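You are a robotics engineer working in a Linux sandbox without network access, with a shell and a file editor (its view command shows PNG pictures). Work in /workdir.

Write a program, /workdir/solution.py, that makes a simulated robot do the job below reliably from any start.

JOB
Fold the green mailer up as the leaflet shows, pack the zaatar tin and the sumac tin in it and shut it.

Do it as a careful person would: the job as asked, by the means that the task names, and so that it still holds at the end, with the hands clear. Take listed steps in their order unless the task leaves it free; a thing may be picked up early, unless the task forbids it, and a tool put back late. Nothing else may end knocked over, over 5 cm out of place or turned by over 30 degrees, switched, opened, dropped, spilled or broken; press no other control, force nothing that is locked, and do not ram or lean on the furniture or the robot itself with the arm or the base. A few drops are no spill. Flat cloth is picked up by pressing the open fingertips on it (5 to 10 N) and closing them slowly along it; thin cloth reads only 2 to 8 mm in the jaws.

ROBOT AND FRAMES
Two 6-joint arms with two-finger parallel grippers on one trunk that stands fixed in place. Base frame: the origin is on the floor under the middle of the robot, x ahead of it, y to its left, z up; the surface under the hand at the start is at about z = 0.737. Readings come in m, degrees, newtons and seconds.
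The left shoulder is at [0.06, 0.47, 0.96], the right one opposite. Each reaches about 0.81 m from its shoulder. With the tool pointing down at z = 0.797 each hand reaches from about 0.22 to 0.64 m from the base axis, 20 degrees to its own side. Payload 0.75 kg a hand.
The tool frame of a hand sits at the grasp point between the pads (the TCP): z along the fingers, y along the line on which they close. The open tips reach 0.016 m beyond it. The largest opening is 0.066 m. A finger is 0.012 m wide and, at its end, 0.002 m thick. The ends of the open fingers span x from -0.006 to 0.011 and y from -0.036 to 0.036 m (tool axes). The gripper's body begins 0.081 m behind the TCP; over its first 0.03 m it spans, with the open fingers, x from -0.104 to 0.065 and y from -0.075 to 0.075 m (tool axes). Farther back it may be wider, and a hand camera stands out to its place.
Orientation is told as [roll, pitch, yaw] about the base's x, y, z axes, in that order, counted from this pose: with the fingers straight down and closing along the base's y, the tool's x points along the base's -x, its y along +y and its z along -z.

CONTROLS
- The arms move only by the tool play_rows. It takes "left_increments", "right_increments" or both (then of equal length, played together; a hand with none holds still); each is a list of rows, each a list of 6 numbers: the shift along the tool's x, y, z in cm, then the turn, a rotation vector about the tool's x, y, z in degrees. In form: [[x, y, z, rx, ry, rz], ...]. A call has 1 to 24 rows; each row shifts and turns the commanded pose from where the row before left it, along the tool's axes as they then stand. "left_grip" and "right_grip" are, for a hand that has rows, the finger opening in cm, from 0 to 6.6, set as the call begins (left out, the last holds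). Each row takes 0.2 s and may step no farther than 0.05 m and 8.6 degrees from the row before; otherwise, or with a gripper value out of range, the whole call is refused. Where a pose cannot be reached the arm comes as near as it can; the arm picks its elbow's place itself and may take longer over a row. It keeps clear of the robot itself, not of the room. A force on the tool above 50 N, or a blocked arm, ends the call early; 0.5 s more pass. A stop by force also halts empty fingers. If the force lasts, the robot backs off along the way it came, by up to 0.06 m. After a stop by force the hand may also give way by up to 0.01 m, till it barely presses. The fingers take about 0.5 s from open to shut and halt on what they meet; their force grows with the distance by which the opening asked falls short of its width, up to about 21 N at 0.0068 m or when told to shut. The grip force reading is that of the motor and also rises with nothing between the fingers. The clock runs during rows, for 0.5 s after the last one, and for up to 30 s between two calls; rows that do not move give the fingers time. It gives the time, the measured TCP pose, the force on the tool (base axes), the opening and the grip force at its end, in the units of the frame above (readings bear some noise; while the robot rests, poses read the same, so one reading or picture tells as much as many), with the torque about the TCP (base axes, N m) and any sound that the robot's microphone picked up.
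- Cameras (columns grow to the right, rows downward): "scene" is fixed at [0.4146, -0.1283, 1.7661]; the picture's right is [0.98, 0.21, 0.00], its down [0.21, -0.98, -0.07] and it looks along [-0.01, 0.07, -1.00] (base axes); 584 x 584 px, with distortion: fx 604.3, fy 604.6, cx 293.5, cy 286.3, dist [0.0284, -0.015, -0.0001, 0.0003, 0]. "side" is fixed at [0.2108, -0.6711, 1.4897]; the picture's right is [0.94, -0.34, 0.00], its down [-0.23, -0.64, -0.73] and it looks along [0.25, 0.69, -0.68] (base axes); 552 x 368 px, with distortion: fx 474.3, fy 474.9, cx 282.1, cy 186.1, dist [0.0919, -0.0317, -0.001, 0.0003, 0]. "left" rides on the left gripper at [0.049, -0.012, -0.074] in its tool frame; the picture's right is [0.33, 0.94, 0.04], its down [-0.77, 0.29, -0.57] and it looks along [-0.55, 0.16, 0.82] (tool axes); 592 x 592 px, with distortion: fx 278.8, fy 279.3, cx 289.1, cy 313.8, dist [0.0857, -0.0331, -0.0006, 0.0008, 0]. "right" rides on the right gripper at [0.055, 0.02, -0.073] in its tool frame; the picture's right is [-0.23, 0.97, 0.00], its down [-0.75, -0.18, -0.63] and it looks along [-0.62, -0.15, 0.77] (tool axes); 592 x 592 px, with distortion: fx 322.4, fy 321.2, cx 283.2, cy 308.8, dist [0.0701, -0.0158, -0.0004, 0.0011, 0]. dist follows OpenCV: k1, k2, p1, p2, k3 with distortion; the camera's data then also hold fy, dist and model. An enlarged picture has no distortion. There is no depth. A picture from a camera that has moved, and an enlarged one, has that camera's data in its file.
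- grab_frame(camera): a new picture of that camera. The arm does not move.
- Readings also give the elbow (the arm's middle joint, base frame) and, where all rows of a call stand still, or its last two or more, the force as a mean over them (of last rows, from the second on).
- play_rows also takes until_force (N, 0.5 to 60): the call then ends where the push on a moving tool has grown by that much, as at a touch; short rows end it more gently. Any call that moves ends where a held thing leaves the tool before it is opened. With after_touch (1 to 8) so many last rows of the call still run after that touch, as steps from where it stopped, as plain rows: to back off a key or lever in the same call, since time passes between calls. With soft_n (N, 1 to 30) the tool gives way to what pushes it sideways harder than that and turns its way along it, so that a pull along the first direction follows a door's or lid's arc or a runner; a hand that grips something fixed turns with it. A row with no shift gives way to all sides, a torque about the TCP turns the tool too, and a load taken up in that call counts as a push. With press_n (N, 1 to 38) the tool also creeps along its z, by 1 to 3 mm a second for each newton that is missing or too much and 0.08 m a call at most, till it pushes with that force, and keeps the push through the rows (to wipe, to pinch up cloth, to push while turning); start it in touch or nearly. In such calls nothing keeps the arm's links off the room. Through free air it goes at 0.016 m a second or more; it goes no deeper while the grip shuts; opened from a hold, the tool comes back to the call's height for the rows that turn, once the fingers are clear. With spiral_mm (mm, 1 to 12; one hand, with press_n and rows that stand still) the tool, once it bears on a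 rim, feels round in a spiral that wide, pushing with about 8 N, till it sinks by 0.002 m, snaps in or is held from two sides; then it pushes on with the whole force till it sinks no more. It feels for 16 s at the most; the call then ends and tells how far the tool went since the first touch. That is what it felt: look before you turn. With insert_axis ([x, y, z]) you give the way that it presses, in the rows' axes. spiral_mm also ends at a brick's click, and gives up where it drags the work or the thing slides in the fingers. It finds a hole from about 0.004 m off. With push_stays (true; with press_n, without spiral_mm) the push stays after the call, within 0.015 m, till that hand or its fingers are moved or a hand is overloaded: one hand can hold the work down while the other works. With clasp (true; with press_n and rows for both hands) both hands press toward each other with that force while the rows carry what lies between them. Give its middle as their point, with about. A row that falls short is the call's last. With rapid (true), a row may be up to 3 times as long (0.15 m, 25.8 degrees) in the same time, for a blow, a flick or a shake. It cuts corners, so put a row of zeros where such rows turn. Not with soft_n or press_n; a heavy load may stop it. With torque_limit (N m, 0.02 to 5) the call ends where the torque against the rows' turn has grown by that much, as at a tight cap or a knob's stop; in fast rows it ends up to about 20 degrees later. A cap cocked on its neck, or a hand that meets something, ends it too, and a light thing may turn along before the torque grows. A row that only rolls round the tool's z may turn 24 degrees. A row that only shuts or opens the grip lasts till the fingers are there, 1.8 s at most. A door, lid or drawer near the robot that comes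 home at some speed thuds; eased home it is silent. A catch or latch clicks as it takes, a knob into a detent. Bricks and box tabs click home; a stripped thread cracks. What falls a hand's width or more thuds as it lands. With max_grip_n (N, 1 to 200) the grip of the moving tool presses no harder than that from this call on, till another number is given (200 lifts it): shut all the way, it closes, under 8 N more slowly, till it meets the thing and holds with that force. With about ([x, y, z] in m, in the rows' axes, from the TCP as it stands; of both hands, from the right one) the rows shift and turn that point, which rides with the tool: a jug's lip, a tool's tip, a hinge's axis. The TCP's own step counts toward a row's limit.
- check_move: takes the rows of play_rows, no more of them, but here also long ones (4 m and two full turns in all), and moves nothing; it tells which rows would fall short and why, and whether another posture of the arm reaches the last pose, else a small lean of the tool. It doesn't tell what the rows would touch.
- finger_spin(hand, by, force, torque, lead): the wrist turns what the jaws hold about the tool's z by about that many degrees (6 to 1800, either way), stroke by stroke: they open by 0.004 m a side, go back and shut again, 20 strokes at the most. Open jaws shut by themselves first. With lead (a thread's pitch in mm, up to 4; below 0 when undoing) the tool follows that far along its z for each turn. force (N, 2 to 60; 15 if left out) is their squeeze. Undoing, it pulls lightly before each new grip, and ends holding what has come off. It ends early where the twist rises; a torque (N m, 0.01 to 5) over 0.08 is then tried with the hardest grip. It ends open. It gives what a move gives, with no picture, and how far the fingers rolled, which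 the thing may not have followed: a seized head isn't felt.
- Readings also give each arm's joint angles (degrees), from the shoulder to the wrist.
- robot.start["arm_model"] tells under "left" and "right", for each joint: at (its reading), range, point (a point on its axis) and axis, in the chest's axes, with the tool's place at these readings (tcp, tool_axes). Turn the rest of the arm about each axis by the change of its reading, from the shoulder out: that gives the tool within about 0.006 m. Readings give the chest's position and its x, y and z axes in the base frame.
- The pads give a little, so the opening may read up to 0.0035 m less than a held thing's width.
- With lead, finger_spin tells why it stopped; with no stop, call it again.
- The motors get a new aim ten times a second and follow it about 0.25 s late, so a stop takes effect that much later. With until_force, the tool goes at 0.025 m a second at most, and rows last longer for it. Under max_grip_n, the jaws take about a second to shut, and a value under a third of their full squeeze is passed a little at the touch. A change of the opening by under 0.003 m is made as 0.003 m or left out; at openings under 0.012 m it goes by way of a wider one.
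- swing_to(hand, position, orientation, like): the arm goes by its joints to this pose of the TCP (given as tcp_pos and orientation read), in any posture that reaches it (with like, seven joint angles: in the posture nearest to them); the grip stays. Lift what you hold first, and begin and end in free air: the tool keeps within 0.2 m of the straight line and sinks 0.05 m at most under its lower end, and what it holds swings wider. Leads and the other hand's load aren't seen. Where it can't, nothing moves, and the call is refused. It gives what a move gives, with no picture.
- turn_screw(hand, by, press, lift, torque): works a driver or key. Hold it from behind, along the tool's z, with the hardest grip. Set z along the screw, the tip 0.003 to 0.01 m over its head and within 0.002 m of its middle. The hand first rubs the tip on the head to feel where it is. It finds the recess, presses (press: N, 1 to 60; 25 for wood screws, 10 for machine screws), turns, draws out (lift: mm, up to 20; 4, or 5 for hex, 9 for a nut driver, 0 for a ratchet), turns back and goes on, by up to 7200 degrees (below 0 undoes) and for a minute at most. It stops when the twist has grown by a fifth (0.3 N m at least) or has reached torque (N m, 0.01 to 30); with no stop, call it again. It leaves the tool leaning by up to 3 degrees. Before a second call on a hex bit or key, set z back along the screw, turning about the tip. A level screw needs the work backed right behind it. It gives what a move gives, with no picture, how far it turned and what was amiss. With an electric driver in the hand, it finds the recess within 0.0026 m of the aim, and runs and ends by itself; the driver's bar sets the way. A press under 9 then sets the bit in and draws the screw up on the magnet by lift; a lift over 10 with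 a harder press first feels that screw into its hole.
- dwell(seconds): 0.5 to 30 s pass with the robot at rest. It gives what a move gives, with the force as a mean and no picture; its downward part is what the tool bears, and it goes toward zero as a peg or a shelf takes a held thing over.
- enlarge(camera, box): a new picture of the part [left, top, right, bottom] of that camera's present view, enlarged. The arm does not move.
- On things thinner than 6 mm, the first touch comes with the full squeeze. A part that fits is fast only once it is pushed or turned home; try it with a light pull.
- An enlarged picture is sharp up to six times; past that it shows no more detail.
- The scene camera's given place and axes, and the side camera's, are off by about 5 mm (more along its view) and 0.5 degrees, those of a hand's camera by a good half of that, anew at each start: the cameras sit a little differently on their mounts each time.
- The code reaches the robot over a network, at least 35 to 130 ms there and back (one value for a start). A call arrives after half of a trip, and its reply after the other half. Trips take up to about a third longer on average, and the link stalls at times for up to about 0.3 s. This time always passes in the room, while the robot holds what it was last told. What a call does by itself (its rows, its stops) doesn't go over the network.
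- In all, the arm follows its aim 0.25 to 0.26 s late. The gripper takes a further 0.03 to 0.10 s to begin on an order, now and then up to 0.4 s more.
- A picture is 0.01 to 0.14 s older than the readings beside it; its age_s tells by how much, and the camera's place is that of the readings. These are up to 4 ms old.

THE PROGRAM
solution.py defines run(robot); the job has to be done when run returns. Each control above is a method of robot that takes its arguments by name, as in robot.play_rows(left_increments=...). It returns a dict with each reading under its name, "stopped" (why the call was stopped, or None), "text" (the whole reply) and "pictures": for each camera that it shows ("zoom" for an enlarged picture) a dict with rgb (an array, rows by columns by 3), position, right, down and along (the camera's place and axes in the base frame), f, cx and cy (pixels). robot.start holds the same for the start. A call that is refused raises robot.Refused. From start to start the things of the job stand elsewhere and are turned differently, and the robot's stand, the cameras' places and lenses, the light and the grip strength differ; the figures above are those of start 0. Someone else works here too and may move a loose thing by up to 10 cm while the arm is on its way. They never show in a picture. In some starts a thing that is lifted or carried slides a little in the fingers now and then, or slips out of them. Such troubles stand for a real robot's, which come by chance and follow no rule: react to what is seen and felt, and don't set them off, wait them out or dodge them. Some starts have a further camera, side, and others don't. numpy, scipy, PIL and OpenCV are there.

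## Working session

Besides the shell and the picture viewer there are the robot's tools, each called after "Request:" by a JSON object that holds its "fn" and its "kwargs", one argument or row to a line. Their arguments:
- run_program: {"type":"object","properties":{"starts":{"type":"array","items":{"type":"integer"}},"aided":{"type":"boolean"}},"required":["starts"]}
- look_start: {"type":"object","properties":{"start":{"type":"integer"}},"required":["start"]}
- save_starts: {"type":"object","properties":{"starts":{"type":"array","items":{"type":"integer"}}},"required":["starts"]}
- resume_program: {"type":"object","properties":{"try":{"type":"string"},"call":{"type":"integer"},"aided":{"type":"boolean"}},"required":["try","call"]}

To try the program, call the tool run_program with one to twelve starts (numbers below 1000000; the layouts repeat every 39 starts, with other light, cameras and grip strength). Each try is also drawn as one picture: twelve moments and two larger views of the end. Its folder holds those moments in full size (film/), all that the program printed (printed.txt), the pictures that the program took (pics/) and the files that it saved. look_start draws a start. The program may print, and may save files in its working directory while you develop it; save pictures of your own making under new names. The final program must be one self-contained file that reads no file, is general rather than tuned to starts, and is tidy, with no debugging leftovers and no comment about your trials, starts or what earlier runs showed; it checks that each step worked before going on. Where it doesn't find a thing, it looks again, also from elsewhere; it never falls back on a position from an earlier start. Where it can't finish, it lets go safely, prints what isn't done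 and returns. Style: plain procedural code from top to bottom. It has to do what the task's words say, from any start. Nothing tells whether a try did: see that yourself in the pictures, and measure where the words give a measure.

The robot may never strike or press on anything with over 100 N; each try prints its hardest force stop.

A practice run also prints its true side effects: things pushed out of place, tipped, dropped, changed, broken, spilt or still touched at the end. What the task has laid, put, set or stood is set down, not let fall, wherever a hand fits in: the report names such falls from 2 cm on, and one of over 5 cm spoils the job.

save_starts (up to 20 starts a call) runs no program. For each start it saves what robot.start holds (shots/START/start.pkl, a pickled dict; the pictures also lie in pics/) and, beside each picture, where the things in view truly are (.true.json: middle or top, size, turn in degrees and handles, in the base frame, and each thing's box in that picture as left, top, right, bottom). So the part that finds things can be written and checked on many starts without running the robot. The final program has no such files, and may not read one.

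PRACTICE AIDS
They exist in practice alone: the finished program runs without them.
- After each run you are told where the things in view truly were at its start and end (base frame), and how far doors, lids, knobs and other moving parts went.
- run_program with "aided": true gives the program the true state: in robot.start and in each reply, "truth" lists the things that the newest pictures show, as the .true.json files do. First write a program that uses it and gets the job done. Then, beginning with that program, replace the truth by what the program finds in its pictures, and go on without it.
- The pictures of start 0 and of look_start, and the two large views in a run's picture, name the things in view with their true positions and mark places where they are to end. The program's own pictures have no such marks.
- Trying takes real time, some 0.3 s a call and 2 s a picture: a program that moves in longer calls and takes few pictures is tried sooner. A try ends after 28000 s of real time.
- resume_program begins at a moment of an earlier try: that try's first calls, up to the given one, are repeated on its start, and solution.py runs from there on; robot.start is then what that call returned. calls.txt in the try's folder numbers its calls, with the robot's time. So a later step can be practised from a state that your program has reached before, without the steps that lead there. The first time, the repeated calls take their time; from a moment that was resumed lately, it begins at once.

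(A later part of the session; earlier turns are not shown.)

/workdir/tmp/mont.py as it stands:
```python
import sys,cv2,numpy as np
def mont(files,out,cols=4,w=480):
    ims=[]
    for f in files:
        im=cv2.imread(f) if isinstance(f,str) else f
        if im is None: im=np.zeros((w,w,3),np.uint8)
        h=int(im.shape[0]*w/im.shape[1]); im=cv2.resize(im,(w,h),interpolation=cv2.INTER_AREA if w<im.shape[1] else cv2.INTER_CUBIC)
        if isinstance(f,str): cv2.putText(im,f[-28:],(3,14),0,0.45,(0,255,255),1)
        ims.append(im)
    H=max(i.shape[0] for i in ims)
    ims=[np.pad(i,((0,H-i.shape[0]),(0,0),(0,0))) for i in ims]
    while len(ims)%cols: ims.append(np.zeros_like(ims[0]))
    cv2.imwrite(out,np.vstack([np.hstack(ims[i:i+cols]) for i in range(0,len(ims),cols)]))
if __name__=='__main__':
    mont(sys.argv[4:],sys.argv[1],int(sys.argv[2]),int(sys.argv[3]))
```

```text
truly, parts that move: green mailer left lid wing turns from 90 (shut) to 0 (open) degrees: 0 at the start, -0.1 to 101.5 on the way, 88.8 at the end; green mailer left back ear turns from 90 (shut) to 0 (open) degrees: 0 at the start, -1.4 to 161.1 on the way, 89.5 at the end; green mailer right outer wall turns from 90 (shut) to 0 (open) degrees: -0 at the start, -0.1 to 91.5 on the way, 89.5 at the end; green mailer right wall top turns from 90 (shut) to 0 (open) degrees: 0 at the start, -0.2 to 91.6 on the way, 84.3 at the end; green mailer right inner wall turns from 90 (shut) to 0 (open) degrees: 0 at the start, 0 to 108.1 on the way, 94.9 at the end; green mailer left inner wall turns from 90 (shut) to 0 (open) degrees: 0 at the start, 0 to 108.3 on the way, 86 at the end; green mailer left wall top turns from 90 (shut) to 0 (open) degrees: 0 at the start, -0.3 to 99.2 on the way, 93.2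 at the end; green mailer right back ear turns from 90 (shut) to 0 (open) degrees: 0 at the start, -1.3 to 162.2 on the way, 89.5 at the end
Beginning the step anew: the tabs did not catch.

start 440: the program ran to its end; ended at 1232 s after 1090 calls; force stops 0; side effects: none; picture: runs/130_start440/film.png
truly, at the start (base frame, m): green mailer middle [0.341, -0.102, 0.736], turned -108.0 degrees; zaatar tin middle [0.439, 0.183, 0.758], turned 54.0 degrees; green mailer inside top [0.345, -0.104, 0.738], turned -108.0 degrees; sumac tin middle [0.35, 0.179, 0.758], turned 45.0 degrees; green mailer back wall middle [0.424, -0.129, 0.736], turned to -0.0 degrees (shut 90.0, open 0.0); green mailer left back ear middle [0.458, -0.018, 0.736], turned to 0.0 degrees (shut 90.0, open 0.0); green mailer lid middle [0.505, -0.154, 0.736], turned to -0.0 degrees (shut 90.0, open 0.0); green mailer right back ear middle [0.388, -0.239, 0.736], turned to 0.0 degrees (shut 90.0, open 0.0); green mailer left outer wall middle [0.378, 0.013, 0.736], turned to -0.0 degrees (shut 90.0, open 0.0); green mailer right outer wall middle [0.305, -0.218, 0.736], turned to -0.0 degrees (shut 90.0, open 0.0); green mailer front wall middle [0.259, -0.077, 0.736], turned to 0.0 degrees (shut 90.0, open 0.0); green mailer left lid wing middle [0.537, -0.057, 0.736], turned to 0.0 degrees (shut 90.0, open 0.0); green mailer left wall top middle [0.387, 0.042, 0.736], turned to 0.0 degrees (shut 90.0, open 0.0); green mailer right lid wing middle [0.476, -0.252, 0.736], turned to 0.0 degrees (shut 90.0, open 0.0); green mailer right wall top middle [0.296, -0.247, 0.736], turned to 0.0 degrees (shut 90.0, open 0.0); green mailer left front ear middle [0.295,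 0.034, 0.736], turned to -0.0 degrees (shut 90.0, open 0.0)
truly, at the end (base frame, m): green mailer middle [0.381, -0.007, 0.736], turned -91.0 degrees; zaatar tin middle [0.388, -0.046, 0.752], turned -10.0 degrees; green mailer inside top [0.385, -0.007, 0.738], turned -91.0 degrees; sumac tin middle [0.387, 0.028, 0.752], turned -20.0 degrees; narrow beech board middle [0.412, 0.176, 0.74], turned -93.0 degrees; green mailer right wall top middle [0.381, -0.097, 0.791], turned to 91.1 degrees (shut 90.0, open 0.0); green mailer left wall top middle [0.382, 0.083, 0.791], turned to 93.0 degrees (shut 90.0, open 0.0); green mailer right outer wall middle [0.381, -0.101, 0.764], turned to 89.5 degrees (shut 90.0, open 0.0); green mailer right front ear middle [0.347, -0.097, 0.763], turned to 89.5 degrees (shut 90.0, open 0.0); green mailer right inner wall middle [0.381, -0.094, 0.764], turned to 88.1 degrees (shut 90.0, open 0.0); green mailer right lid wing middle [0.38, -0.09, 0.769], turned to 88.8 degrees (shut 90.0, open 0.0); green mailer right back ear middle [0.413, -0.098, 0.762], turned to 89.5 degrees (shut 90.0, open 0.0); green mailer left front ear middle [0.349, 0.083, 0.763], turned to 89.5 degrees (shut 90.0, open 0.0); green mailer left outer wall middle [0.382, 0.086, 0.764], turned to 89.5 degrees (shut 90.0, open 0.0); green mailer left inner wall middle [0.382, 0.079, 0.764], turned to 86.2 degrees (shut 90.0, open 0.0); green mailer left lid wing middle [0.382, 0.075, 0.769], turned to 88.8 degrees (shut 90.0, open 0.0)
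truly, parts that move: green mailer back wall turns from 90 (shut) to 0 (open) degrees: -0 at the start, -0 to 92.3 on the way, 91.4 at the end; green mailer left back ear turns from 90 (shut) to 0 (open) degrees: 0 at the start, -1.9 to 169.2 on the way, 89.5 at the end; green mailer lid turns from 90 (shut) to 0 (open) degrees: -0 at the start, -1.9 to 90.9 on the way, 90.9 at the end; green mailer right back ear turns from 90 (shut) to 0 (open) degrees: 0 at the start, -1.3 to 170.5 on the way, 89.5 at the end; green mailer left outer wall turns from 90 (shut) to 0 (open) degrees: -0 at the start, -0.5 to 90.5 on the way, 89.5 at the end; green mailer right outer wall turns from 90 (shut) to 0 (open) degrees: -0 at the start, -0 to 90.5 on the way, 89.5 at the end; green mailer front wall turns from 90 (shut) to 0 (open) degrees: 0 at the start, 0 to 90.2 on the way, 89 at the end; green mailer left lid wing turns from 90 (shut) to 0 (open) degrees: 0 at the start, -0.4 to 102.5 on the way, 88.8 at the end

start 444: the program ran to its end; ended at 1177 s after 1062 calls; force stops 0; side effects: none; picture: runs/130_start444/film.png
truly, at the start (base frame, m): green mailer middle [0.354, -0.096, 0.742], turned -86.0 degrees; zaatar tin middle [0.302, 0.198, 0.763], turned -126.0 degrees; green mailer inside top [0.358, -0.096, 0.744], turned -86.0 degrees; sumac tin middle [0.379, 0.204, 0.763], turned -86.0 degrees; narrow beech board middle [0.353, 0.195, 0.745], turned -70.0 degrees; green mailer left inner wall middle [0.341, 0.085, 0.742], turned to 0.0 degrees (shut 90.0, open 0.0); green mailer left wall top middle [0.343, 0.055, 0.742], turned to 0.0 degrees (shut 90.0, open 0.0); green mailer left back ear middle [0.431, 0.025, 0.742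], turned to 0.0 degrees (shut 90.0, open 0.0); green mailer front wall middle [0.268, -0.102, 0.742], turned to 0.0 degrees (shut 90.0, open 0.0); green mailer right outer wall middle [0.362, -0.217, 0.742], turned to -0.0 degrees (shut 90.0, open 0.0); green mailer left outer wall middle [0.345, 0.024, 0.742], turned to -0.0 degrees (shut 90.0, open 0.0); green mailer right front ear middle [0.277, -0.218, 0.742], turned to -0.0 degrees (shut 90.0, open 0.0); green mailer back wall middle [0.44, -0.09, 0.742], turned to -0.0 degrees (shut 90.0, open 0.0); green mailer right wall top middle [0.364, -0.248, 0.742], turned to 0.0 degrees (shut 90.0, open 0.0); green mailer left lid wing middle [0.519, 0.017, 0.742], turned to 0.0 degrees (shut 90.0, open 0.0); green mailer right back ear middle [0.447, -0.206, 0.742], turned to 0.0 degrees (shut 90.0, open 0.0)
truly, at the end (base frame, m): green mailer middle [0.375, -0.028, 0.742], turned -91.0 degrees; zaatar tin middle [0.382, -0.064, 0.757], turned 180.0 degrees; green mailer inside top [0.379, -0.028, 0.744], turned -91.0 degrees; sumac tin middle [0.384, 0.009, 0.757], turned -153.0 degrees; narrow beech board middle [0.347, 0.21, 0.745], turned -52.0 degrees; green mailer right wall top middle [0.374, -0.118, 0.797], turned to 92.1 degrees (shut 90.0, open 0.0); green mailer right outer wall middle [0.374, -0.121, 0.77], turned to 89.5 degrees (shut 90.0, open 0.0); green mailer right front ear middle [0.34, -0.117, 0.769], turned to 89.5 degrees (shut 90.0, open 0.0); green mailer right inner wall middle [0.374, -0.114, 0.77], turned to 87.2 degrees (shut 90.0, open 0.0); green mailer right lid wing middle [0.373, -0.11, 0.775], turned to 88.8 degrees (shut 90.0, open 0.0); green mailer right back ear middle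 [0.406, -0.118, 0.768], turned to 89.5 degrees (shut 90.0, open 0.0); green mailer left wall top middle [0.376, 0.063, 0.797], turned to 91.6 degrees (shut 90.0, open 0.0); green mailer left outer wall middle [0.376, 0.066, 0.77], turned to 89.5 degrees (shut 90.0, open 0.0); green mailer left front ear middle [0.343, 0.063, 0.769], turned to 89.5 degrees (shut 90.0, open 0.0); green mailer left inner wall middle [0.376, 0.059, 0.77], turned to 87.7 degrees (shut 90.0, open 0.0); green mailer left lid wing middle [0.375, 0.055, 0.775], turned to 88.8 degrees (shut 90.0, open 0.0)
truly, parts that move: green mailer left inner wall turns from 90 (shut) to 0 (open) degrees: 0 at the start, 0 to 109.4 on the way, 87.7 at the end; green mailer left wall top turns from 90 (shut) to 0 (open) degrees: 0 at the start, -0.4 to 91.7 on the way, 91.6 at the end; green mailer left back ear turns from 90 (shut) to 0 (open) degrees: 0 at the start, -1.2 to 159.9 on the way, 89.5 at the end; green mailer front wall turns from 90 (shut) to 0 (open) degrees: 0 at the start, 0 to 91 on the way, 89.1 at the end; green mailer right outer wall turns from 90 (shut) to 0 (open) degrees: -0 at the start, -0 to 93.8 on the way, 89.5 at the end; green mailer left outer wall turns from 90 (shut) to 0 (open) degrees: -0 at the start, -0.9 to 90.5 on the way, 89.5 at the end; green mailer right front ear turns from 90 (shut) to 0 (open) degrees: -0 at the start, -0 to 172 on the way, 89.5 at the end; green mailer back wall turns from 90 (shut) to 0 (open) degrees: -0 at the start, -0 to 92.3 on the way, 91.3 at the end

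start 449: the program ran to its end; ended at 1210 s after 1033 calls; force stops 0; side effects: none; picture: runs/130_start449/film.png
truly, at the start (base frame, m): green mailer middle [0.361, -0.073, 0.735], turned -74.0 degrees; zaatar tin middle [0.333, 0.196, 0.759], turned -164.0 degrees; green mailer inside top [0.365, -0.072, 0.737], turned -74.0 degrees; sumac tin middle [0.404, 0.236, 0.759], turned -119.0 degrees; narrow beech board middle [0.379, 0.214, 0.739], turned -80.0 degrees; green mailer front wall middle [0.278, -0.097, 0.735], turned to 0.0 degrees (shut 90.0, open 0.0); green mailer right front ear middle [0.312, -0.208, 0.735], turned to -0.0 degrees (shut 90.0, open 0.0); green mailer right outer wall middle [0.395, -0.189, 0.735], turned to -0.0 degrees (shut 90.0, open 0.0); green mailer left inner wall middle [0.31, 0.102, 0.735], turned to 0.0 degrees (shut 90.0, open 0.0); green mailer right wall top middle [0.404, -0.219, 0.735], turned to 0.0 degrees (shut 90.0, open 0.0); green mailer left wall top middle [0.319, 0.073, 0.735], turned to 0.0 degrees (shut 90.0, open 0.0); green mailer left back ear middle [0.41, 0.062, 0.735], turned to 0.0 degrees (shut 90.0, open 0.0); green mailer back wall middle [0.444, -0.048, 0.735], turned to -0.0 degrees (shut 90.0, open 0.0); green mailer right inner wall middle [0.412, -0.248, 0.735], turned to 0.0 degrees (shut 90.0, open 0.0); green mailer right back ear middle [0.476, -0.16, 0.735], turned to 0.0 degrees (shut 90.0, open 0.0); green mailer left outer wall middle [0.327, 0.043, 0.735], turned to -0.0 degrees (shut 90.0, open 0.0)
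truly, at the end (base frame, m): green mailer middle [0.379, -0.009, 0.735], turned -93.0 degrees; zaatar tin middle [0.385, -0.047, 0.752], turned 126.0 degrees; green mailer inside top [0.383, -0.01, 0.737], turned -93.0 degrees; sumac tin middle [0.388, 0.024, 0.752], turned 168.0 degrees; narrow beech board middle [0.392, 0.21, 0.739], turned -79.0 degrees; green mailer right wall top middle [0.374, -0.099, 0.79], turned to 93.1 degrees (shut 90.0, open 0.0); lunch carrier frame middle [0.585, 0.435, 0.815], turned -32.0 degrees; green mailer right outer wall middle [0.374, -0.103, 0.763], turned to 89.5 degrees (shut 90.0, open 0.0); green mailer left wall top middle [0.384, 0.081, 0.79], turned to 93.5 degrees (shut 90.0, open 0.0); green mailer right front ear middle [0.341, -0.098, 0.762], turned to 89.5 degrees (shut 90.0, open 0.0); green mailer right inner wall middle [0.374, -0.096, 0.763], turned to 86.1 degrees (shut 90.0, open 0.0); green mailer right lid wing middle [0.374, -0.092, 0.768], turned to 88.8 degrees (shut 90.0, open 0.0); green mailer right back ear middle [0.407, -0.101, 0.761], turned to 89.5 degrees (shut 90.0, open 0.0); green mailer left front ear middle [0.35, 0.082, 0.762], turned to 89.5 degrees (shut 90.0, open 0.0); green mailer left outer wall middle [0.384, 0.084, 0.763], turned to 89.5 degrees (shut 90.0, open 0.0); green mailer left inner wall middle [0.384, 0.077, 0.763], turned to 85.8 degrees (shut 90.0, open 0.0)
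truly, parts that move: green mailer front wall turns from 90 (shut) to 0 (open) degrees: 0 at the start, 0 to 90.3 on the way, 89.1 at the end; green mailer right front ear turns from 90 (shut) to 0 (open) degrees: -0 at the start, -0 to 172 on the way, 89.5 at the end; green mailer right outer wall turns from 90 (shut) to 0 (open) degrees: -0 at the start, -0 to 92.1 on the way, 89.5 at the end; green mailer left inner wall turns from 90 (shut) to 0 (open) degrees: 0 at the start, 0 to 109 on the way, 85.8 at the end; green mailer right wall top turns from 90 (shut) to 0 (open) degrees: 0 at the start, -0.2 to 94.5 on the way, 93.1 at the end; green mailer left wall top turns from 90 (shut) to 0 (open) degrees: 0 at the start, -0.3 to 94.9 on the way, 93.5 at the end; green mailer left back ear turns from 90 (shut) to 0 (open) degrees: 0 at the start, -1.8 to 165.4 on the way, 89.5 at the end; green mailer back wall turns from 90 (shut) to 0 (open) degrees: -0 at the start, -0 to 92.3 on the way, 91.3 at the end

start 453: the program ran to its end; ended at 1256 s after 1040 calls; force stops 0; side effects: none; picture: runs/130_start453/film.png
truly, at the start (base frame, m): green mailer middle [0.341, -0.036, 0.748], turned -39.0 degrees; zaatar tin middle [0.26, 0.318, 0.771], turned -7.0 degrees; green mailer inside top [0.343, -0.033, 0.75], turned -39.0 degrees; sumac tin middle [0.225, 0.217, 0.771], turned 160.0 degrees; spray bottle middle [0.479, 0.541, 0.881], turned 80.0 degrees; narrow beech board middle [0.243, 0.253, 0.752], turned -25.0 degrees; green mailer left outer wall middle [0.246, 0.039, 0.748], turned to -0.0 degrees (shut 90.0, open 0.0); green mailer front wall middle [0.287, -0.104, 0.748], turned to 0.0 degrees (shut 90.0, open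 0.0); green mailer left lid wing middle [0.369, 0.162, 0.748], turned to 0.0 degrees (shut 90.0, open 0.0); green mailer left front ear middle [0.197, -0.03, 0.748], turned to -0.0 degrees (shut 90.0, open 0.0); green mailer left wall top middle [0.222, 0.059, 0.748], turned to 0.0 degrees (shut 90.0, open 0.0); green mailer back wall middle [0.395, 0.031, 0.748], turned to -0.0 degrees (shut 90.0, open 0.0); green mailer left back ear middle [0.304, 0.103, 0.748], turned to 0.0 degrees (shut 90.0, open 0.0); green mailer left inner wall middle [0.199, 0.078, 0.748], turned to 0.0 degrees (shut 90.0, open 0.0); green mailer tuck flap middle [0.499, 0.161, 0.748], turned to -0.0 degrees (shut 90.0, open 0.0); green mailer right outer wall middle [0.435, -0.112, 0.748], turned to -0.0 degrees (shut 90.0, open 0.0)
truly, at the end (base frame, m): green mailer middle [0.369, -0.009, 0.748], turned -92.0 degrees; zaatar tin middle [0.376, -0.044, 0.764], turned -67.0 degrees; green mailer inside top [0.373, -0.009, 0.75], turned -92.0 degrees; sumac tin middle [0.376, 0.027, 0.764], turned 98.0 degrees; spray bottle middle [0.479, 0.541, 0.881], turned 80.0 degrees; narrow beech board middle [0.248, 0.255, 0.752], turned -24.0 degrees; green mailer right wall top middle [0.365, -0.099, 0.803], turned to 86.0 degrees (shut 90.0, open 0.0); green mailer left wall top middle [0.373, 0.081, 0.803], turned to 91.3 degrees (shut 90.0, open 0.0); green mailer right outer wall middle [0.365, -0.102, 0.776], turned to 89.5 degrees (shut 90.0, open 0.0); green mailer right front ear middle [0.332, -0.097, 0.775], turned to 89.5 degrees (shut 90.0, open 0.0); green mailer right inner wall middle [0.365, -0.095, 0.777], turned to 93.3 degrees (shut 90.0, open 0.0); green mailer right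 lid wing middle [0.365, -0.091, 0.781], turned to 88.8 degrees (shut 90.0, open 0.0); green mailer right back ear middle [0.398, -0.1, 0.774], turned to 89.5 degrees (shut 90.0, open 0.0); green mailer left outer wall middle [0.373, 0.085, 0.776], turned to 89.5 degrees (shut 90.0, open 0.0); green mailer left front ear middle [0.34, 0.083, 0.775], turned to 89.5 degrees (shut 90.0, open 0.0); green mailer left inner wall middle [0.373, 0.077, 0.776], turned to 88.0 degrees (shut 90.0, open 0.0)
truly, parts that move: green mailer left outer wall turns from 90 (shut) to 0 (open) degrees: -0 at the start, -0.8 to 90.5 on the way, 89.5 at the end; green mailer front wall turns from 90 (shut) to 0 (open) degrees: 0 at the start, 0 to 90.4 on the way, 89.2 at the end; green mailer left lid wing turns from 90 (shut) to 0 (open) degrees: 0 at the start, 0 to 102.9 on the way, 88.8 at the end; green mailer left front ear turns from 90 (shut) to 0 (open) degrees: -0 at the start, -0 to 172 on the way, 89.5 at the end; green mailer left wall top turns from 90 (shut) to 0 (open) degrees: 0 at the start, -0.2 to 92.5 on the way, 91.3 at the end; green mailer back wall turns from 90 (shut) to 0 (open) degrees: -0 at the start, -1.6 to 92.3 on the way, 91.3 at the end; green mailer left back ear turns from 90 (shut) to 0 (open) degrees: 0 at the start, -1.3 to 162.3 on the way, 89.5 at the end; green mailer left inner wall turns from 90 (shut) to 0 (open) degrees: 0 at the start, 0 to 109.2 on the way, 88 at the end

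start 458: the program ran to its end; ended at 1302 s after 1199 calls; force stops 0; side effects: none; picture: runs/130_start458/film.png
truly, at the start (base frame, m): green mailer middle [0.263, -0.263, 0.735], turned -83.0 degrees; zaatar tin middle [0.393, 0.093, 0.758], turned 111.0 degrees; green mailer inside top [0.267, -0.262, 0.736], turned -83.0 degrees; sumac tin middle [0.301, 0.092, 0.758], turned -4.0 degrees; green mailer right back ear middle [0.361, -0.368, 0.735], turned to 0.0 degrees (shut 90.0, open 0.0); green mailer right lid wing middle [0.447, -0.344, 0.735], turned to 0.0 degrees (shut 90.0, open 0.0); green mailer right wall top middle [0.281, -0.414, 0.735], turned to 0.0 degrees (shut 90.0, open 0.0); green mailer right inner wall middle [0.285, -0.444, 0.735], turned to 0.0 degrees (shut 90.0, open 0.0); green mailer right outer wall middle [0.277, -0.383, 0.735], turned to -0.0 degrees (shut 90.0, open 0.0); green mailer back wall middle [0.349, -0.253, 0.735], turned to -0.0 degrees (shut 90.0, open 0.0); green mailer lid middle [0.433, -0.242, 0.735], turned to -0.0 degrees (shut 90.0, open 0.0); green mailer left inner wall middle [0.241, -0.082, 0.735], turned to 0.0 degrees (shut 90.0, open 0.0); narrow beech board middle [0.337, 0.112, 0.738], turned -81.0 degrees; green mailer left wall top middle [0.245, -0.112, 0.735], turned to 0.0 degrees (shut 90.0, open 0.0); green mailer tuck flap middle [0.514, -0.233, 0.735], turned to -0.0 degrees (shut 90.0, open 0.0); green mailer right front ear middle [0.192, -0.388, 0.735], turned to -0.0 degrees (shut 90.0, open 0.0)
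truly, at the end (base frame, m): green mailer middle [0.366, -0.1, 0.735], turned -93.0 degrees; zaatar tin middle [0.374, -0.137, 0.751], turned 48.0 degrees; green mailer inside top [0.37, -0.1, 0.736], turned -93.0 degrees; sumac tin middle [0.375, -0.058, 0.751], turned -63.0 degrees; green mailer right wall top middle [0.361, -0.19, 0.79], turned to 92.0 degrees (shut 90.0, open 0.0); green mailer right outer wall middle [0.361, -0.193, 0.763], turned to 89.5 degrees (shut 90.0, open 0.0); green mailer right front ear middle [0.328, -0.188, 0.761], turned to 89.5 degrees (shut 90.0, open 0.0); green mailer right lid wing middle [0.362, -0.182, 0.767], turned to 88.8 degrees (shut 90.0, open 0.0); green mailer right inner wall middle [0.362, -0.186, 0.763], turned to 87.3 degrees (shut 90.0, open 0.0); green mailer right back ear middle [0.394, -0.191, 0.761], turned to 89.5 degrees (shut 90.0, open 0.0); green mailer lid middle [0.366, -0.1, 0.788], turned to 91.3 degrees (shut 90.0, open 0.0); green mailer front wall middle [0.306, -0.097, 0.762], turned to 89.3 degrees (shut 90.0, open 0.0); green mailer tuck flap middle [0.309, -0.097, 0.761], turned to 88.3 degrees (shut 90.0, open 0.0); narrow beech board middle [0.36, 0.113, 0.738], turned -81.0 degrees; green mailer back wall middle [0.424, -0.102, 0.763], turned to 91.0 degrees (shut 90.0, open 0.0); green mailer left wall top middle [0.37, -0.009, 0.79], turned to 91.7 degrees (shut 90.0, open 0.0)
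truly, parts that move: green mailer right back ear turns from 90 (shut) to 0 (open) degrees: 0 at the start, -1.3 to 167.3 on the way, 89.5 at the end; green mailer right lid wing turns from 90 (shut) to 0 (open) degrees: 0 at the start, -0.5 to 99.7 on the way, 88.8 at the end; green mailer right wall top turns from 90 (shut) to 0 (open) degrees: 0 at the start, -0.2 to 93.3 on the way, 92 at the end; green mailer right inner wall turns from 90 (shut) to 0 (open) degrees: 0 at the start, 0 to 110.2 on the way, 87.3 at the end; green mailer right outer wall turns from 90 (shut) to 0 (open) degrees: -0 at the start, -0 to 90.5 on the way, 89.5 at the end; green mailer back wall turns from 90 (shut) to 0 (open) degrees: -0 at the start, -0 to 92.3 on the way, 91 at the end; green mailer lid turns from 90 (shut) to 0 (open) degrees: -0 at the start, -1.7 to 91.3 on the way, 91.3 at the end; green mailer left inner wall turns from 90 (shut) to 0 (open) degrees: 0 at the start, 0 to 109.3 on the way, 87.6 at the end

start 462: the program ran to its end; ended at 1368 s after 1165 calls; force stops 0; side effects: none; picture: runs/130_start462/film.png
truly, at the start (base frame, m): green mailer middle [0.305, -0.34, 0.747], turned -100.0 degrees; zaatar tin middle [0.368, 0.038, 0.771], turned 174.0 degrees; green mailer inside top [0.309, -0.341, 0.748], turned -100.0 degrees; sumac tin middle [0.367, -0.05, 0.771], turned -137.0 degrees; narrow beech board middle [0.377, -0.019, 0.751], turned 164.0 degrees; green mailer left inner wall middle [0.337, -0.161, 0.747], turned to 0.0 degrees (shut 90.0, open 0.0); green mailer back wall middle [0.39, -0.355, 0.747], turned to -0.0 degrees (shut 90.0, open 0.0); green mailer right back ear middle [0.368, -0.469, 0.747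], turned to 0.0 degrees (shut 90.0, open 0.0); green mailer right outer wall middle [0.284, -0.459, 0.747], turned to -0.0 degrees (shut 90.0, open 0.0); green mailer left wall top middle [0.332, -0.191, 0.747], turned to 0.0 degrees (shut 90.0, open 0.0); green mailer right wall top middle [0.278, -0.49, 0.747], turned to 0.0 degrees (shut 90.0, open 0.0); green mailer left front ear middle [0.241, -0.211, 0.747], turned to -0.0 degrees (shut 90.0, open 0.0); green mailer lid middle [0.474, -0.37, 0.747], turned to -0.0 degrees (shut 90.0, open 0.0); green mailer right lid wing middle [0.457, -0.471, 0.747], turned to 0.0 degrees (shut 90.0, open 0.0); green mailer left outer wall middle [0.326, -0.221, 0.747], turned to -0.0 degrees (shut 90.0, open 0.0); green mailer front wall middle [0.22, -0.325, 0.747], turned to 0.0 degrees (shut 90.0, open 0.0)
truly, at the end (base frame, m): green mailer middle [0.348, -0.275, 0.747], turned -92.0 degrees; green mailer inside top [0.352, -0.276, 0.748], turned -92.0 degrees; sumac tin middle [0.359, -0.239, 0.763], turned 166.0 degrees; green mailer right wall top middle [0.345, -0.366, 0.802], turned to 89.1 degrees (shut 90.0, open 0.0); green mailer right lid wing middle [0.345, -0.358, 0.779], turned to 88.8 degrees (shut 90.0, open 0.0); green mailer right outer wall middle [0.344, -0.369, 0.775], turned to 89.5 degrees (shut 90.0, open 0.0); green mailer right inner wall middle [0.345, -0.362, 0.775], turned to 90.2 degrees (shut 90.0, open 0.0); green mailer lid middle [0.349, -0.275, 0.8], turned to 91.4 degrees (shut 90.0, open 0.0); green mailer right front ear middle [0.311, -0.364, 0.773], turned to 89.5 degrees (shut 90.0, open 0.0); green mailer right back ear middle [0.377, -0.367, 0.773], turned to 89.5 degrees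 (shut 90.0, open 0.0); green mailer front wall middle [0.289, -0.273, 0.774], turned to 89.4 degrees (shut 90.0, open 0.0); green mailer tuck flap middle [0.292, -0.273, 0.773], turned to 88.1 degrees (shut 90.0, open 0.0); green mailer back wall middle [0.406, -0.278, 0.775], turned to 90.8 degrees (shut 90.0, open 0.0); green mailer left wall top middle [0.351, -0.185, 0.802], turned to 93.3 degrees (shut 90.0, open 0.0); green mailer left lid wing middle [0.351, -0.193, 0.779], turned to 88.8 degrees (shut 90.0, open 0.0); green mailer left inner wall middle [0.351, -0.189, 0.774], turned to 85.9 degrees (shut 90.0, open 0.0)
truly, parts that move: green mailer left inner wall turns from 90 (shut) to 0 (open) degrees: 0 at the start, 0 to 109.4 on the way, 85.9 at the end; green mailer back wall turns from 90 (shut) to 0 (open) degrees: -0 at the start, -0 to 92.3 on the way, 90.8 at the end; green mailer right back ear turns from 90 (shut) to 0 (open) degrees: 0 at the start, -1.4 to 165.3 on the way, 89.5 at the end; green mailer right outer wall turns from 90 (shut) to 0 (open) degrees: -0 at the start, -0 to 90.5 on the way, 89.5 at the end; green mailer left wall top turns from 90 (shut) to 0 (open) degrees: 0 at the start, -0.4 to 94.2 on the way, 93.3 at the end; green mailer right wall top turns from 90 (shut) to 0 (open) degrees: 0 at the start, -0.2 to 90.1 on the way, 89.1 at the end; green mailer left front ear turns from 90 (shut) to 0 (open) degrees: -0 at the start, -0 to 172 on the way, 89.5 at the end; green mailer lid turns from 90 (shut) to 0 (open) degrees: -0 at the start, -1.8 to 91.5 on the way, 91.4 at the end

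start 467: the program ran to its end; ended at 1263 s after 1115 calls; force stops 0; side effects: none; picture: runs/130_start467/film.png
truly, at the start (base frame, m): green mailer middle [0.322, -0.23, 0.735], turned -101.0 degrees; zaatar tin middle [0.296, 0.068, 0.757], turned -16.0 degrees; green mailer inside top [0.326, -0.231, 0.737], turned -101.0 degrees; sumac tin middle [0.404, 0.047, 0.757], turned 44.0 degrees; narrow beech board middle [0.338, 0.054, 0.739], turned -102.0 degrees; green mailer left inner wall middle [0.357, -0.052, 0.735], turned to 0.0 degrees (shut 90.0, open 0.0); green mailer left wall top middle [0.351, -0.081, 0.735], turned to 0.0 degrees (shut 90.0, open 0.0); green mailer left outer wall middle [0.345, -0.112, 0.735], turned to -0.0 degrees (shut 90.0, open 0.0); green mailer left front ear middle [0.26, -0.1, 0.735], turned to -0.0 degrees (shut 90.0, open 0.0); green mailer left back ear middle [0.428, -0.133, 0.735], turned to 0.0 degrees (shut 90.0, open 0.0); green mailer right back ear middle [0.384, -0.36, 0.735], turned to 0.0 degrees (shut 90.0, open 0.0); green mailer right outer wall middle [0.299, -0.349, 0.735], turned to -0.0 degrees (shut 90.0, open 0.0); green mailer back wall middle [0.407, -0.247, 0.735], turned to -0.0 degrees (shut 90.0, open 0.0); green mailer right wall top middle [0.293, -0.38, 0.735], turned to 0.0 degrees (shut 90.0, open 0.0); green mailer right inner wall middle [0.287, -0.409, 0.735], turned to 0.0 degrees (shut 90.0, open 0.0); green mailer right front ear middle [0.216, -0.328, 0.735], turned to -0.0 degrees (shut 90.0, open 0.0)
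truly, at the end (base frame, m): green mailer middle [0.369, -0.162, 0.735], turned -91.0 degrees; zaatar tin middle [0.371, -0.2, 0.75], turned -79.0 degrees; green mailer inside top [0.373, -0.162, 0.737], turned -91.0 degrees; sumac tin middle [0.376, -0.119, 0.75], turned -23.0 degrees; green mailer right wall top middle [0.367, -0.252, 0.791], turned to 84.0 degrees (shut 90.0, open 0.0); green mailer right outer wall middle [0.367, -0.255, 0.763], turned to 89.5 degrees (shut 90.0, open 0.0); green mailer right front ear middle [0.333, -0.251, 0.762], turned to 89.5 degrees (shut 90.0, open 0.0); green mailer right lid wing middle [0.367, -0.244, 0.768], turned to 88.9 degrees (shut 90.0, open 0.0); green mailer right inner wall middle [0.367, -0.248, 0.764], turned to 95.2 degrees (shut 90.0, open 0.0); green mailer right back ear middle [0.399, -0.253, 0.761], turned to 89.5 degrees (shut 90.0, open 0.0); green mailer lid middle [0.369, -0.162, 0.788], turned to 91.0 degrees (shut 90.0, open 0.0); green mailer front wall middle [0.309, -0.161, 0.763], turned to 89.2 degrees (shut 90.0, open 0.0); green mailer tuck flap middle [0.312, -0.161, 0.762], turned to 88.5 degrees (shut 90.0, open 0.0); green mailer back wall middle [0.427, -0.163, 0.763], turned to 91.2 degrees (shut 90.0, open 0.0); green mailer left wall top middle [0.371, -0.072, 0.79], turned to 91.6 degrees (shut 90.0, open 0.0); green mailer left lid wing middle [0.37, -0.08, 0.768], turned to 88.8 degrees (shut 90.0, open 0.0)
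truly, parts that move: green mailer left inner wall turns from 90 (shut) to 0 (open) degrees: 0 at the start, 0 to 109.1 on the way, 87.7 at the end; green mailer left wall top turns from 90 (shut) to 0 (open) degrees: 0 at the start, -0.3 to 92.5 on the way, 91.6 at the end; green mailer left outer wall turns from 90 (shut) to 0 (open) degrees: -0 at the start, -1.5 to 90.5 on the way, 89.5 at the end; green mailer left front ear turns from 90 (shut) to 0 (open) degrees: -0 at the start, -0 to 172 on the way, 89.5 at the end; green mailer left back ear turns from 90 (shut) to 0 (open) degrees: 0 at the start, -1.4 to 163.3 on the way, 89.5 at the end; green mailer right back ear turns from 90 (shut) to 0 (open) degrees: 0 at the start, -1.3 to 163.2 on the way, 89.5 at the end; green mailer right outer wall turns from 90 (shut) to 0 (open) degrees: -0 at the start, -0 to 92.1 on the way, 89.5 at the end; green mailer back wall turns from 90 (shut) to 0 (open) degrees: -0 at the start, -0 to 92.3 on the way, 91.2 at the end

start 471: the program ran to its end; ended at 1183 s after 1062 calls; force stops 0; side effects: none; picture: runs/130_start471/film.png
truly, at the start (base frame, m): green mailer middle [0.335, -0.135, 0.743], turned -94.0 degrees; zaatar tin middle [0.399, 0.18, 0.765], turned 32.0 degrees; green mailer inside top [0.339, -0.135, 0.744], turned -94.0 degrees; sumac tin middle [0.464, 0.149, 0.765], turned 82.0 degrees; green mailer right back ear middle [0.411, -0.257, 0.743], turned to 0.0 degrees (shut 90.0, open 0.0); green mailer right outer wall middle [0.326, -0.256, 0.743], turned to -0.0 degrees (shut 90.0, open 0.0); green mailer right lid wing middle [0.5, -0.25, 0.743], turned to 0.0 degrees (shut 90.0, open 0.0); green mailer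 back wall middle [0.422, -0.142, 0.743], turned to -0.0 degrees (shut 90.0, open 0.0); green mailer right wall top middle [0.324, -0.286, 0.743], turned to 0.0 degrees (shut 90.0, open 0.0); green mailer right inner wall middle [0.321, -0.317, 0.743], turned to 0.0 degrees (shut 90.0, open 0.0); green mailer lid middle [0.506, -0.148, 0.743], turned to -0.0 degrees (shut 90.0, open 0.0); green mailer right front ear middle [0.241, -0.244, 0.743], turned to -0.0 degrees (shut 90.0, open 0.0); green mailer tuck flap middle [0.587, -0.155, 0.743], turned to -0.0 degrees (shut 90.0, open 0.0); green mailer front wall middle [0.249, -0.128, 0.743], turned to 0.0 degrees (shut 90.0, open 0.0); green mailer left back ear middle [0.429, -0.026, 0.743], turned to 0.0 degrees (shut 90.0, open 0.0); green mailer left lid wing middle [0.516, -0.047, 0.743], turned to 0.0 degrees (shut 90.0, open 0.0)
truly, at the end (base frame, m): green mailer middle [0.365, -0.077, 0.743], turned -95.0 degrees; zaatar tin middle [0.371, -0.114, 0.758], turned 26.0 degrees; green mailer inside top [0.369, -0.077, 0.744], turned -95.0 degrees; sumac tin middle [0.376, -0.037, 0.758], turned 14.0 degrees; green mailer right wall top middle [0.358, -0.167, 0.798], turned to 91.9 degrees (shut 90.0, open 0.0); green mailer right outer wall middle [0.357, -0.17, 0.771], turned to 89.5 degrees (shut 90.0, open 0.0); green mailer right front ear middle [0.325, -0.164, 0.77], turned to 89.5 degrees (shut 90.0, open 0.0); green mailer right lid wing middle [0.358, -0.159, 0.776], turned to 88.8 degrees (shut 90.0, open 0.0); green mailer right inner wall middle [0.358, -0.163, 0.771], turned to 87.3 degrees (shut 90.0, open 0.0); green mailer right back ear middle [0.39, -0.17, 0.769], turned to 89.5 degrees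 (shut 90.0, open 0.0); narrow beech board middle [0.427, 0.153, 0.747], turned 52.0 degrees; green mailer lid middle [0.366, -0.077, 0.796], turned to 91.5 degrees (shut 90.0, open 0.0); green mailer front wall middle [0.306, -0.072, 0.77], turned to 89.3 degrees (shut 90.0, open 0.0); green mailer tuck flap middle [0.309, -0.073, 0.769], turned to 88.0 degrees (shut 90.0, open 0.0); green mailer back wall middle [0.423, -0.082, 0.771], turned to 90.8 degrees (shut 90.0, open 0.0); green mailer left wall top middle [0.372, 0.013, 0.798], turned to 93.4 degrees (shut 90.0, open 0.0)
truly, parts that move: green mailer right back ear turns from 90 (shut) to 0 (open) degrees: 0 at the start, -1.3 to 167 on the way, 89.5 at the end; green mailer right outer wall turns from 90 (shut) to 0 (open) degrees: -0 at the start, -0 to 92.1 on the way, 89.5 at the end; green mailer right lid wing turns from 90 (shut) to 0 (open) degrees: 0 at the start, 0 to 99.8 on the way, 88.8 at the end; green mailer back wall turns from 90 (shut) to 0 (open) degrees: -0 at the start, -0 to 92.3 on the way, 90.8 at the end; green mailer right wall top turns from 90 (shut) to 0 (open) degrees: 0 at the start, -0.2 to 92.9 on the way, 91.9 at the end; green mailer right inner wall turns from 90 (shut) to 0 (open) degrees: 0 at the start, 0 to 109.2 on the way, 87.3 at the end; green mailer lid turns from 90 (shut) to 0 (open) degrees: -0 at the start, -0.3 to 91.5 on the way, 91.5 at the end; green mailer right front ear turns from 90 (shut) to 0 (open) degrees: -0 at the start, -0 to 172 on the way, 89.5 at the end

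start 475: the program ran to its end; ended at 1290 s after 1207 calls; force stops 0; side effects: none; picture: runs/130_start475/film.png
truly, at the start (base frame, m): green mailer middle [0.296, -0.164, 0.741], turned -62.0 degrees; zaatar tin middle [0.29, 0.142, 0.764], turned -161.0 degrees; green mailer inside top [0.3, -0.162, 0.742], turned -62.0 degrees; sumac tin middle [0.377, 0.143, 0.765], turned 136.0 degrees; narrow beech board middle [0.346, 0.138, 0.745], turned -85.0 degrees; green mailer right outer wall middle [0.353, -0.271, 0.741], turned to -0.0 degrees (shut 90.0, open 0.0); green mailer right back ear middle [0.426, -0.227, 0.741], turned to 0.0 degrees (shut 90.0, open 0.0); green mailer back wall middle [0.373, -0.124, 0.741], turned to -0.0 degrees (shut 90.0, open 0.0); green mailer right wall top middle [0.368, -0.298, 0.741], turned to 0.0 degrees (shut 90.0, open 0.0); green mailer left lid wing middle [0.401, 0.007, 0.741], turned to 0.0 degrees (shut 90.0, open 0.0); green mailer left back ear middle [0.317, -0.022, 0.741], turned to 0.0 degrees (shut 90.0, open 0.0); green mailer right inner wall middle [0.382, -0.325, 0.741], turned to 0.0 degrees (shut 90.0, open 0.0); green mailer right front ear middle [0.276, -0.307, 0.741], turned to -0.0 degrees (shut 90.0, open 0.0); green mailer left inner wall middle [0.211, -0.004, 0.741], turned to 0.0 degrees (shut 90.0, open 0.0); green mailer right lid wing middle [0.497, -0.173, 0.741], turned to 0.0 degrees (shut 90.0, open 0.0); green mailer front wall middle [0.22, -0.205, 0.741], turned to 0.0 degrees (shut 90.0, open 0.0)
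truly, at the end (base frame, m): green mailer middle [0.377, -0.062, 0.741], turned -93.0 degrees; zaatar tin middle [0.376, -0.092, 0.757], turned 140.0 degrees; green mailer inside top [0.381, -0.062, 0.742], turned -93.0 degrees; sumac tin middle [0.38, -0.013, 0.757], turned 77.0 degrees; green mailer right wall top middle [0.372, -0.152, 0.796], turned to 86.4 degrees (shut 90.0, open 0.0); green mailer right outer wall middle [0.371, -0.155, 0.769], turned to 89.5 degrees (shut 90.0, open 0.0); green mailer right front ear middle [0.338, -0.15, 0.767], turned to 89.5 degrees (shut 90.0, open 0.0); green mailer right inner wall middle [0.372, -0.148, 0.769], turned to 92.8 degrees (shut 90.0, open 0.0); green mailer right lid wing middle [0.372, -0.144, 0.773], turned to 88.8 degrees (shut 90.0, open 0.0); green mailer right back ear middle [0.404, -0.154, 0.766], turned to 89.5 degrees (shut 90.0, open 0.0); narrow beech board middle [0.359, 0.143, 0.745], turned -85.0 degrees; green mailer lid middle [0.377, -0.062, 0.794], turned to 90.9 degrees (shut 90.0, open 0.0); green mailer front wall middle [0.318, -0.058, 0.768], turned to 89.1 degrees (shut 90.0, open 0.0); green mailer tuck flap middle [0.321, -0.058, 0.767], turned to 88.6 degrees (shut 90.0, open 0.0); green mailer back wall middle [0.435, -0.065, 0.768], turned to 91.3 degrees (shut 90.0, open 0.0); kitchen roll middle [0.676, -0.531, 0.854], turned -172.0 degrees
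truly, parts that move: green mailer right outer wall turns from 90 (shut) to 0 (open) degrees: -0 at the start, -0.1 to 92.1 on the way, 89.5 at the end; green mailer right back ear turns from 90 (shut) to 0 (open) degrees: 0 at the start, -1.3 to 162.1 on the way, 89.5 at the end; green mailer back wall turns from 90 (shut) to 0 (open) degrees: -0 at the start, -0 to 92.3 on the way, 91.3 at the end; green mailer right wall top turns from 90 (shut) to 0 (open) degrees: 0 at the start, -0.2 to 92.3 on the way, 86.4 at the end; green mailer left lid wing turns from 90 (shut) to 0 (open) degrees: 0 at the start, -0.3 to 102.1 on the way, 88.9 at the end; green mailer left back ear turns from 90 (shut) to 0 (open) degrees: 0 at the start, -1.5 to 159.5 on the way, 89.5 at the end; green mailer right inner wall turns from 90 (shut) to 0 (open) degrees: 0 at the start, 0 to 110.3 on the way, 92.8 at the end; green mailer right front ear turns from 90 (shut) to 0 (open) degrees: -0 at the start, -0 to 172 on the way, 89.5 at the end
```

```bash
cd /workdir && ls runs/130_start462 runs/130_start462/film; for d in runs/130_*; do echo "== $d: $(cat $d/printed.txt | tr '\n' '|')"; done; python tmp/mont.py tmp/ends.png 4 400 runs/130_*/film/11_*.png
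```

```text
runs/130_start462:
calls.txt
film
film.png
pics
printed.txt
solution.py

runs/130_start462/film:
00_0s.png
01_30s.png
02_95s.png
03_140s.png
04_211s.png
05_326s.png
06_508s.png
07_634s.png
08_787s.png
09_969s.png
10_1313s.png
11_1368s.png
== runs/130_start430: 
== runs/130_start433: 
== runs/130_start436: Beginning the step anew: the tabs did not catch.|
== runs/130_start440: 
== runs/130_start444: 
== runs/130_start449: 
== runs/130_start453: 
== runs/130_start458: 
== runs/130_start462: 
== runs/130_start467: 
== runs/130_start471: 
== runs/130_start475: 
```

View /workdir/runs/130_start462/film.png

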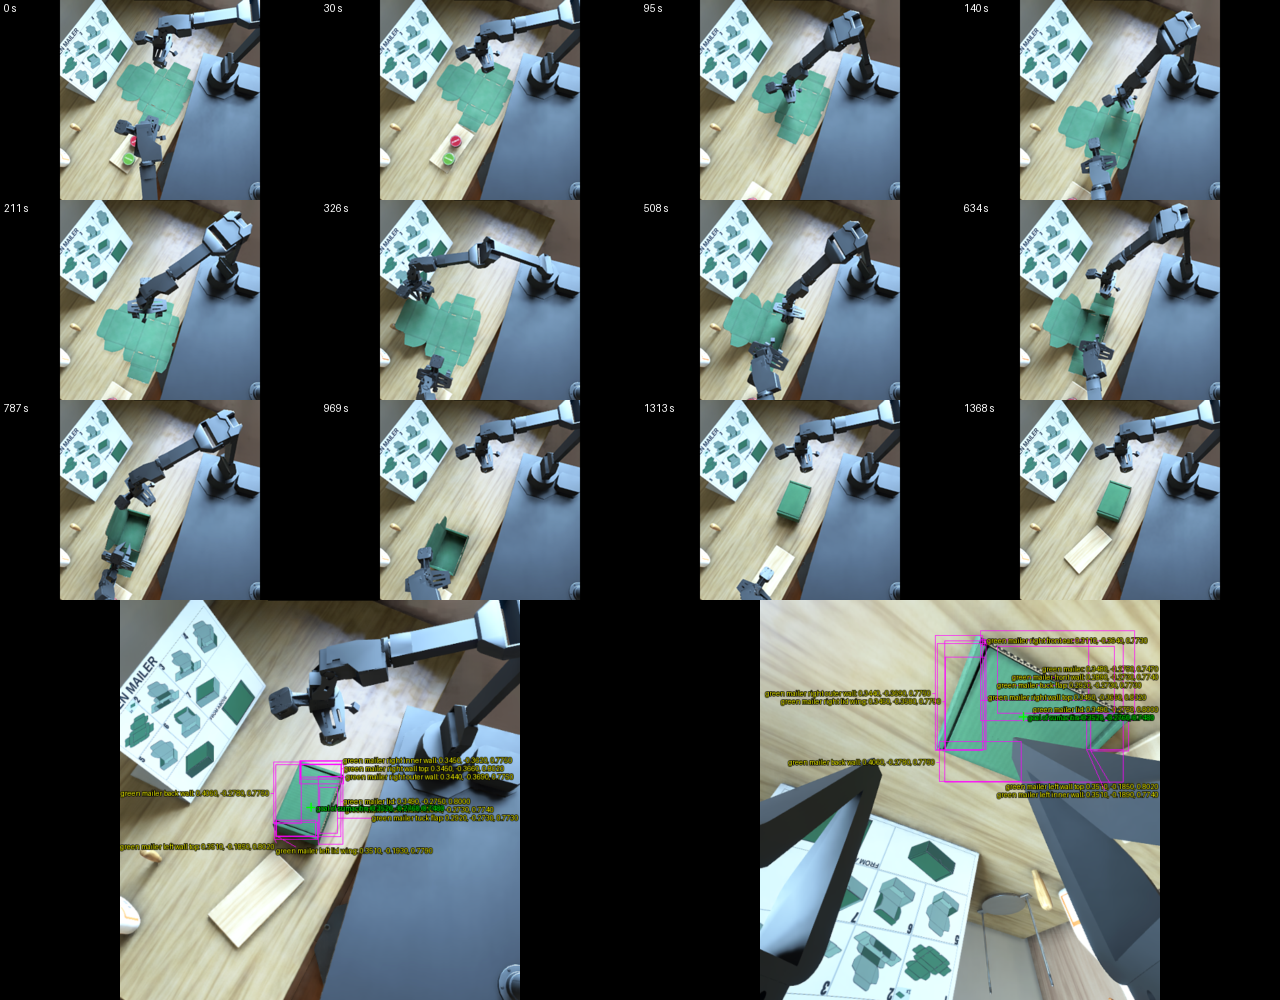

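```bash
cd /workdir && ls runs/130_start462/pics | grep png | tail -50 | tr '\n' ' '; grep -n "grab_frame\|enlarge" runs/130_start462/calls.txt | tail -40 | cut -c1-110
```

```text
312_right.png 315_scene.png 326_right.png 353_right.png 369_right.png 427_left.png 430_right.png 454_right.png 473_right.png 499_right.png 523_right.png 549_left.png 559_left.png 569_left.png 578_left.png 600_right.png 614_right.png 617_right.png 626_right.png 636_right.png 646_right.png 649_right.png 674_right.png 690_right.png 693_right.png 715_left.png 735_right.png 754_right.png 757_right.png 800_right.png 803_right.png 810_left.png 823_left.png 849_left.png 866_left.png 869_left.png 873_left.png 890_left.png 893_left.png 929_left.png 932_left.png 935_left.png 948_right.png 956_left.png 959_left.png 962_left.png 965_left.png 990_left.png 993_left.png 998_left.png 772:772 810.7 s grab_frame
797:797 838.0 s grab_frame
814:814 866.4 s grab_frame
817:817 869.3 s grab_frame
820:820 874.7 s grab_frame
837:837 896.0 s grab_frame
840:840 898.8 s grab_frame
875:875 938.4 s grab_frame
878:878 941.2 s grab_frame
881:881 946.3 s grab_frame
894:894 962.9 s grab_frame
901:901 968.7 s grab_frame
904:904 972.0 s grab_frame
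907:907 974.1 s grab_frame
910:910 979.0 s grab_frame
935:935 1003.9 s grab_frame
938:938 1009.4 s grab_frame
943:943 1012.6 s grab_frame
946:946 1015.3 s grab_frame
949:949 1017.2 s grab_frame
952:952 1021.8 s grab_frame
977:977 1045.9 s grab_frame
980:980 1051.4 s grab_frame
983:983 1054.7 s grab_frame
986:986 1056.9 s grab_frame
1027:1027 1112.0 s grab_frame
1030:1030 1115.7 s grab_frame
1053:1053 1148.6 s grab_frame
1056:1056 1152.2 s grab_frame
1059:1059 1160.9 s grab_frame
1062:1062 1164.6 s grab_frame
1088:1088 1202.6 s grab_frame
1091:1091 1206.3 s grab_frame
1109:1109 1243.0 s grab_frame
1114:1114 1247.0 s grab_frame
1117:1117 1265.6 s grab_frame
1120:1120 1284.2 s grab_frame
1131:1131 1321.7 s grab_frame
1134:1134 1340.3 s grab_frame
1163:1163 1361.0 s grab_frame
```

View /workdir/tmp/ends.png

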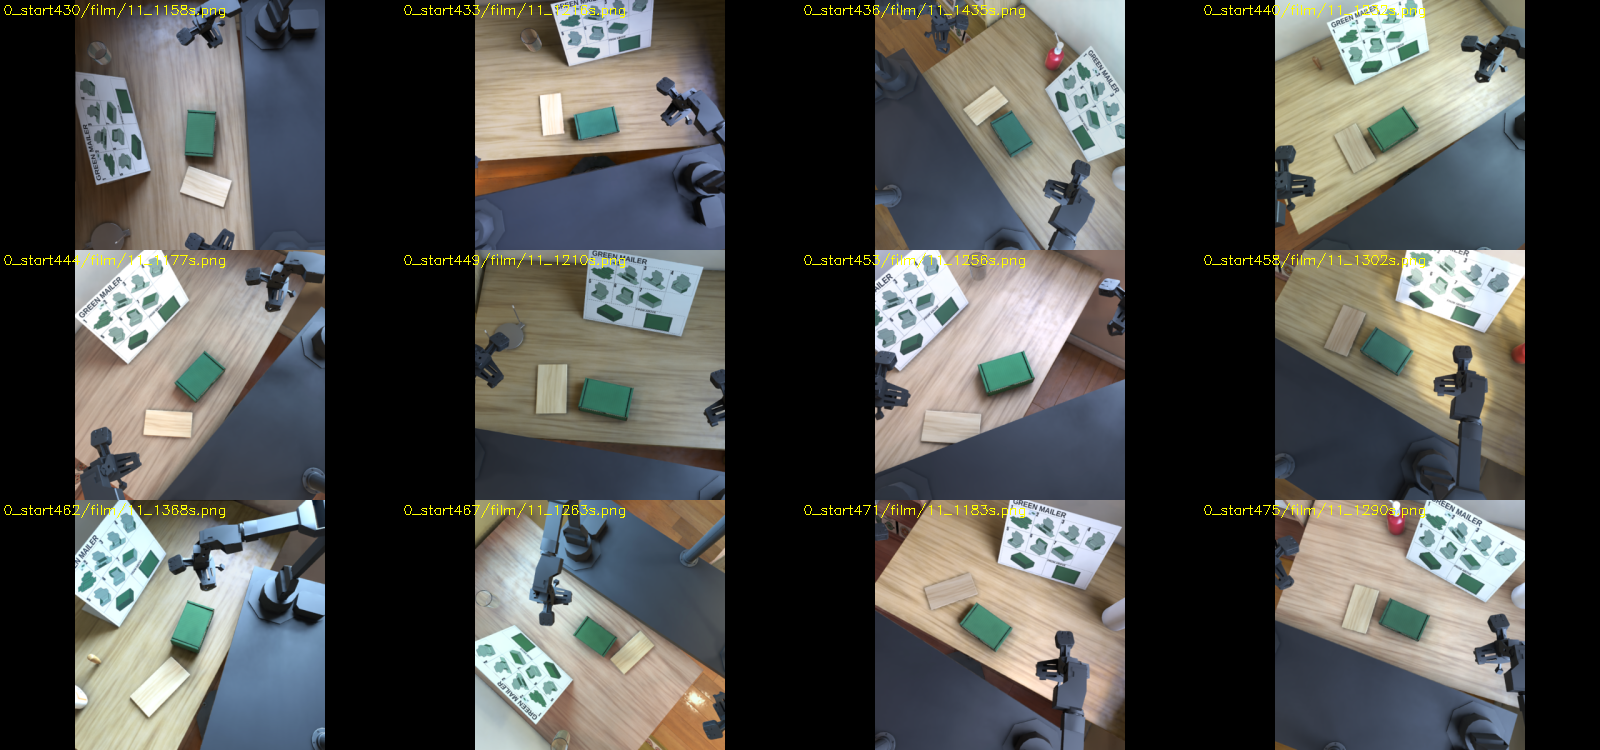

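```bash
cd /workdir && F=$(ls runs/130_start462/pics/*.png | awk -F/ '{n=$NF+0; if(n>=985 && n<=1090) print n, $0}' | sort -n | cut -d' ' -f2); echo $F; python tmp/mont.py tmp/in462.png 4 400 $F
```

```text
runs/130_start462/pics/990_left.png runs/130_start462/pics/993_left.png runs/130_start462/pics/998_left.png runs/130_start462/pics/1001_left.png runs/130_start462/pics/1004_left.png runs/130_start462/pics/1008_left.png runs/130_start462/pics/1033_left.png runs/130_start462/pics/1036_left.png runs/130_start462/pics/1039_right.png runs/130_start462/pics/1042_left.png runs/130_start462/pics/1084_right.png runs/130_start462/pics/1087_right.png
```

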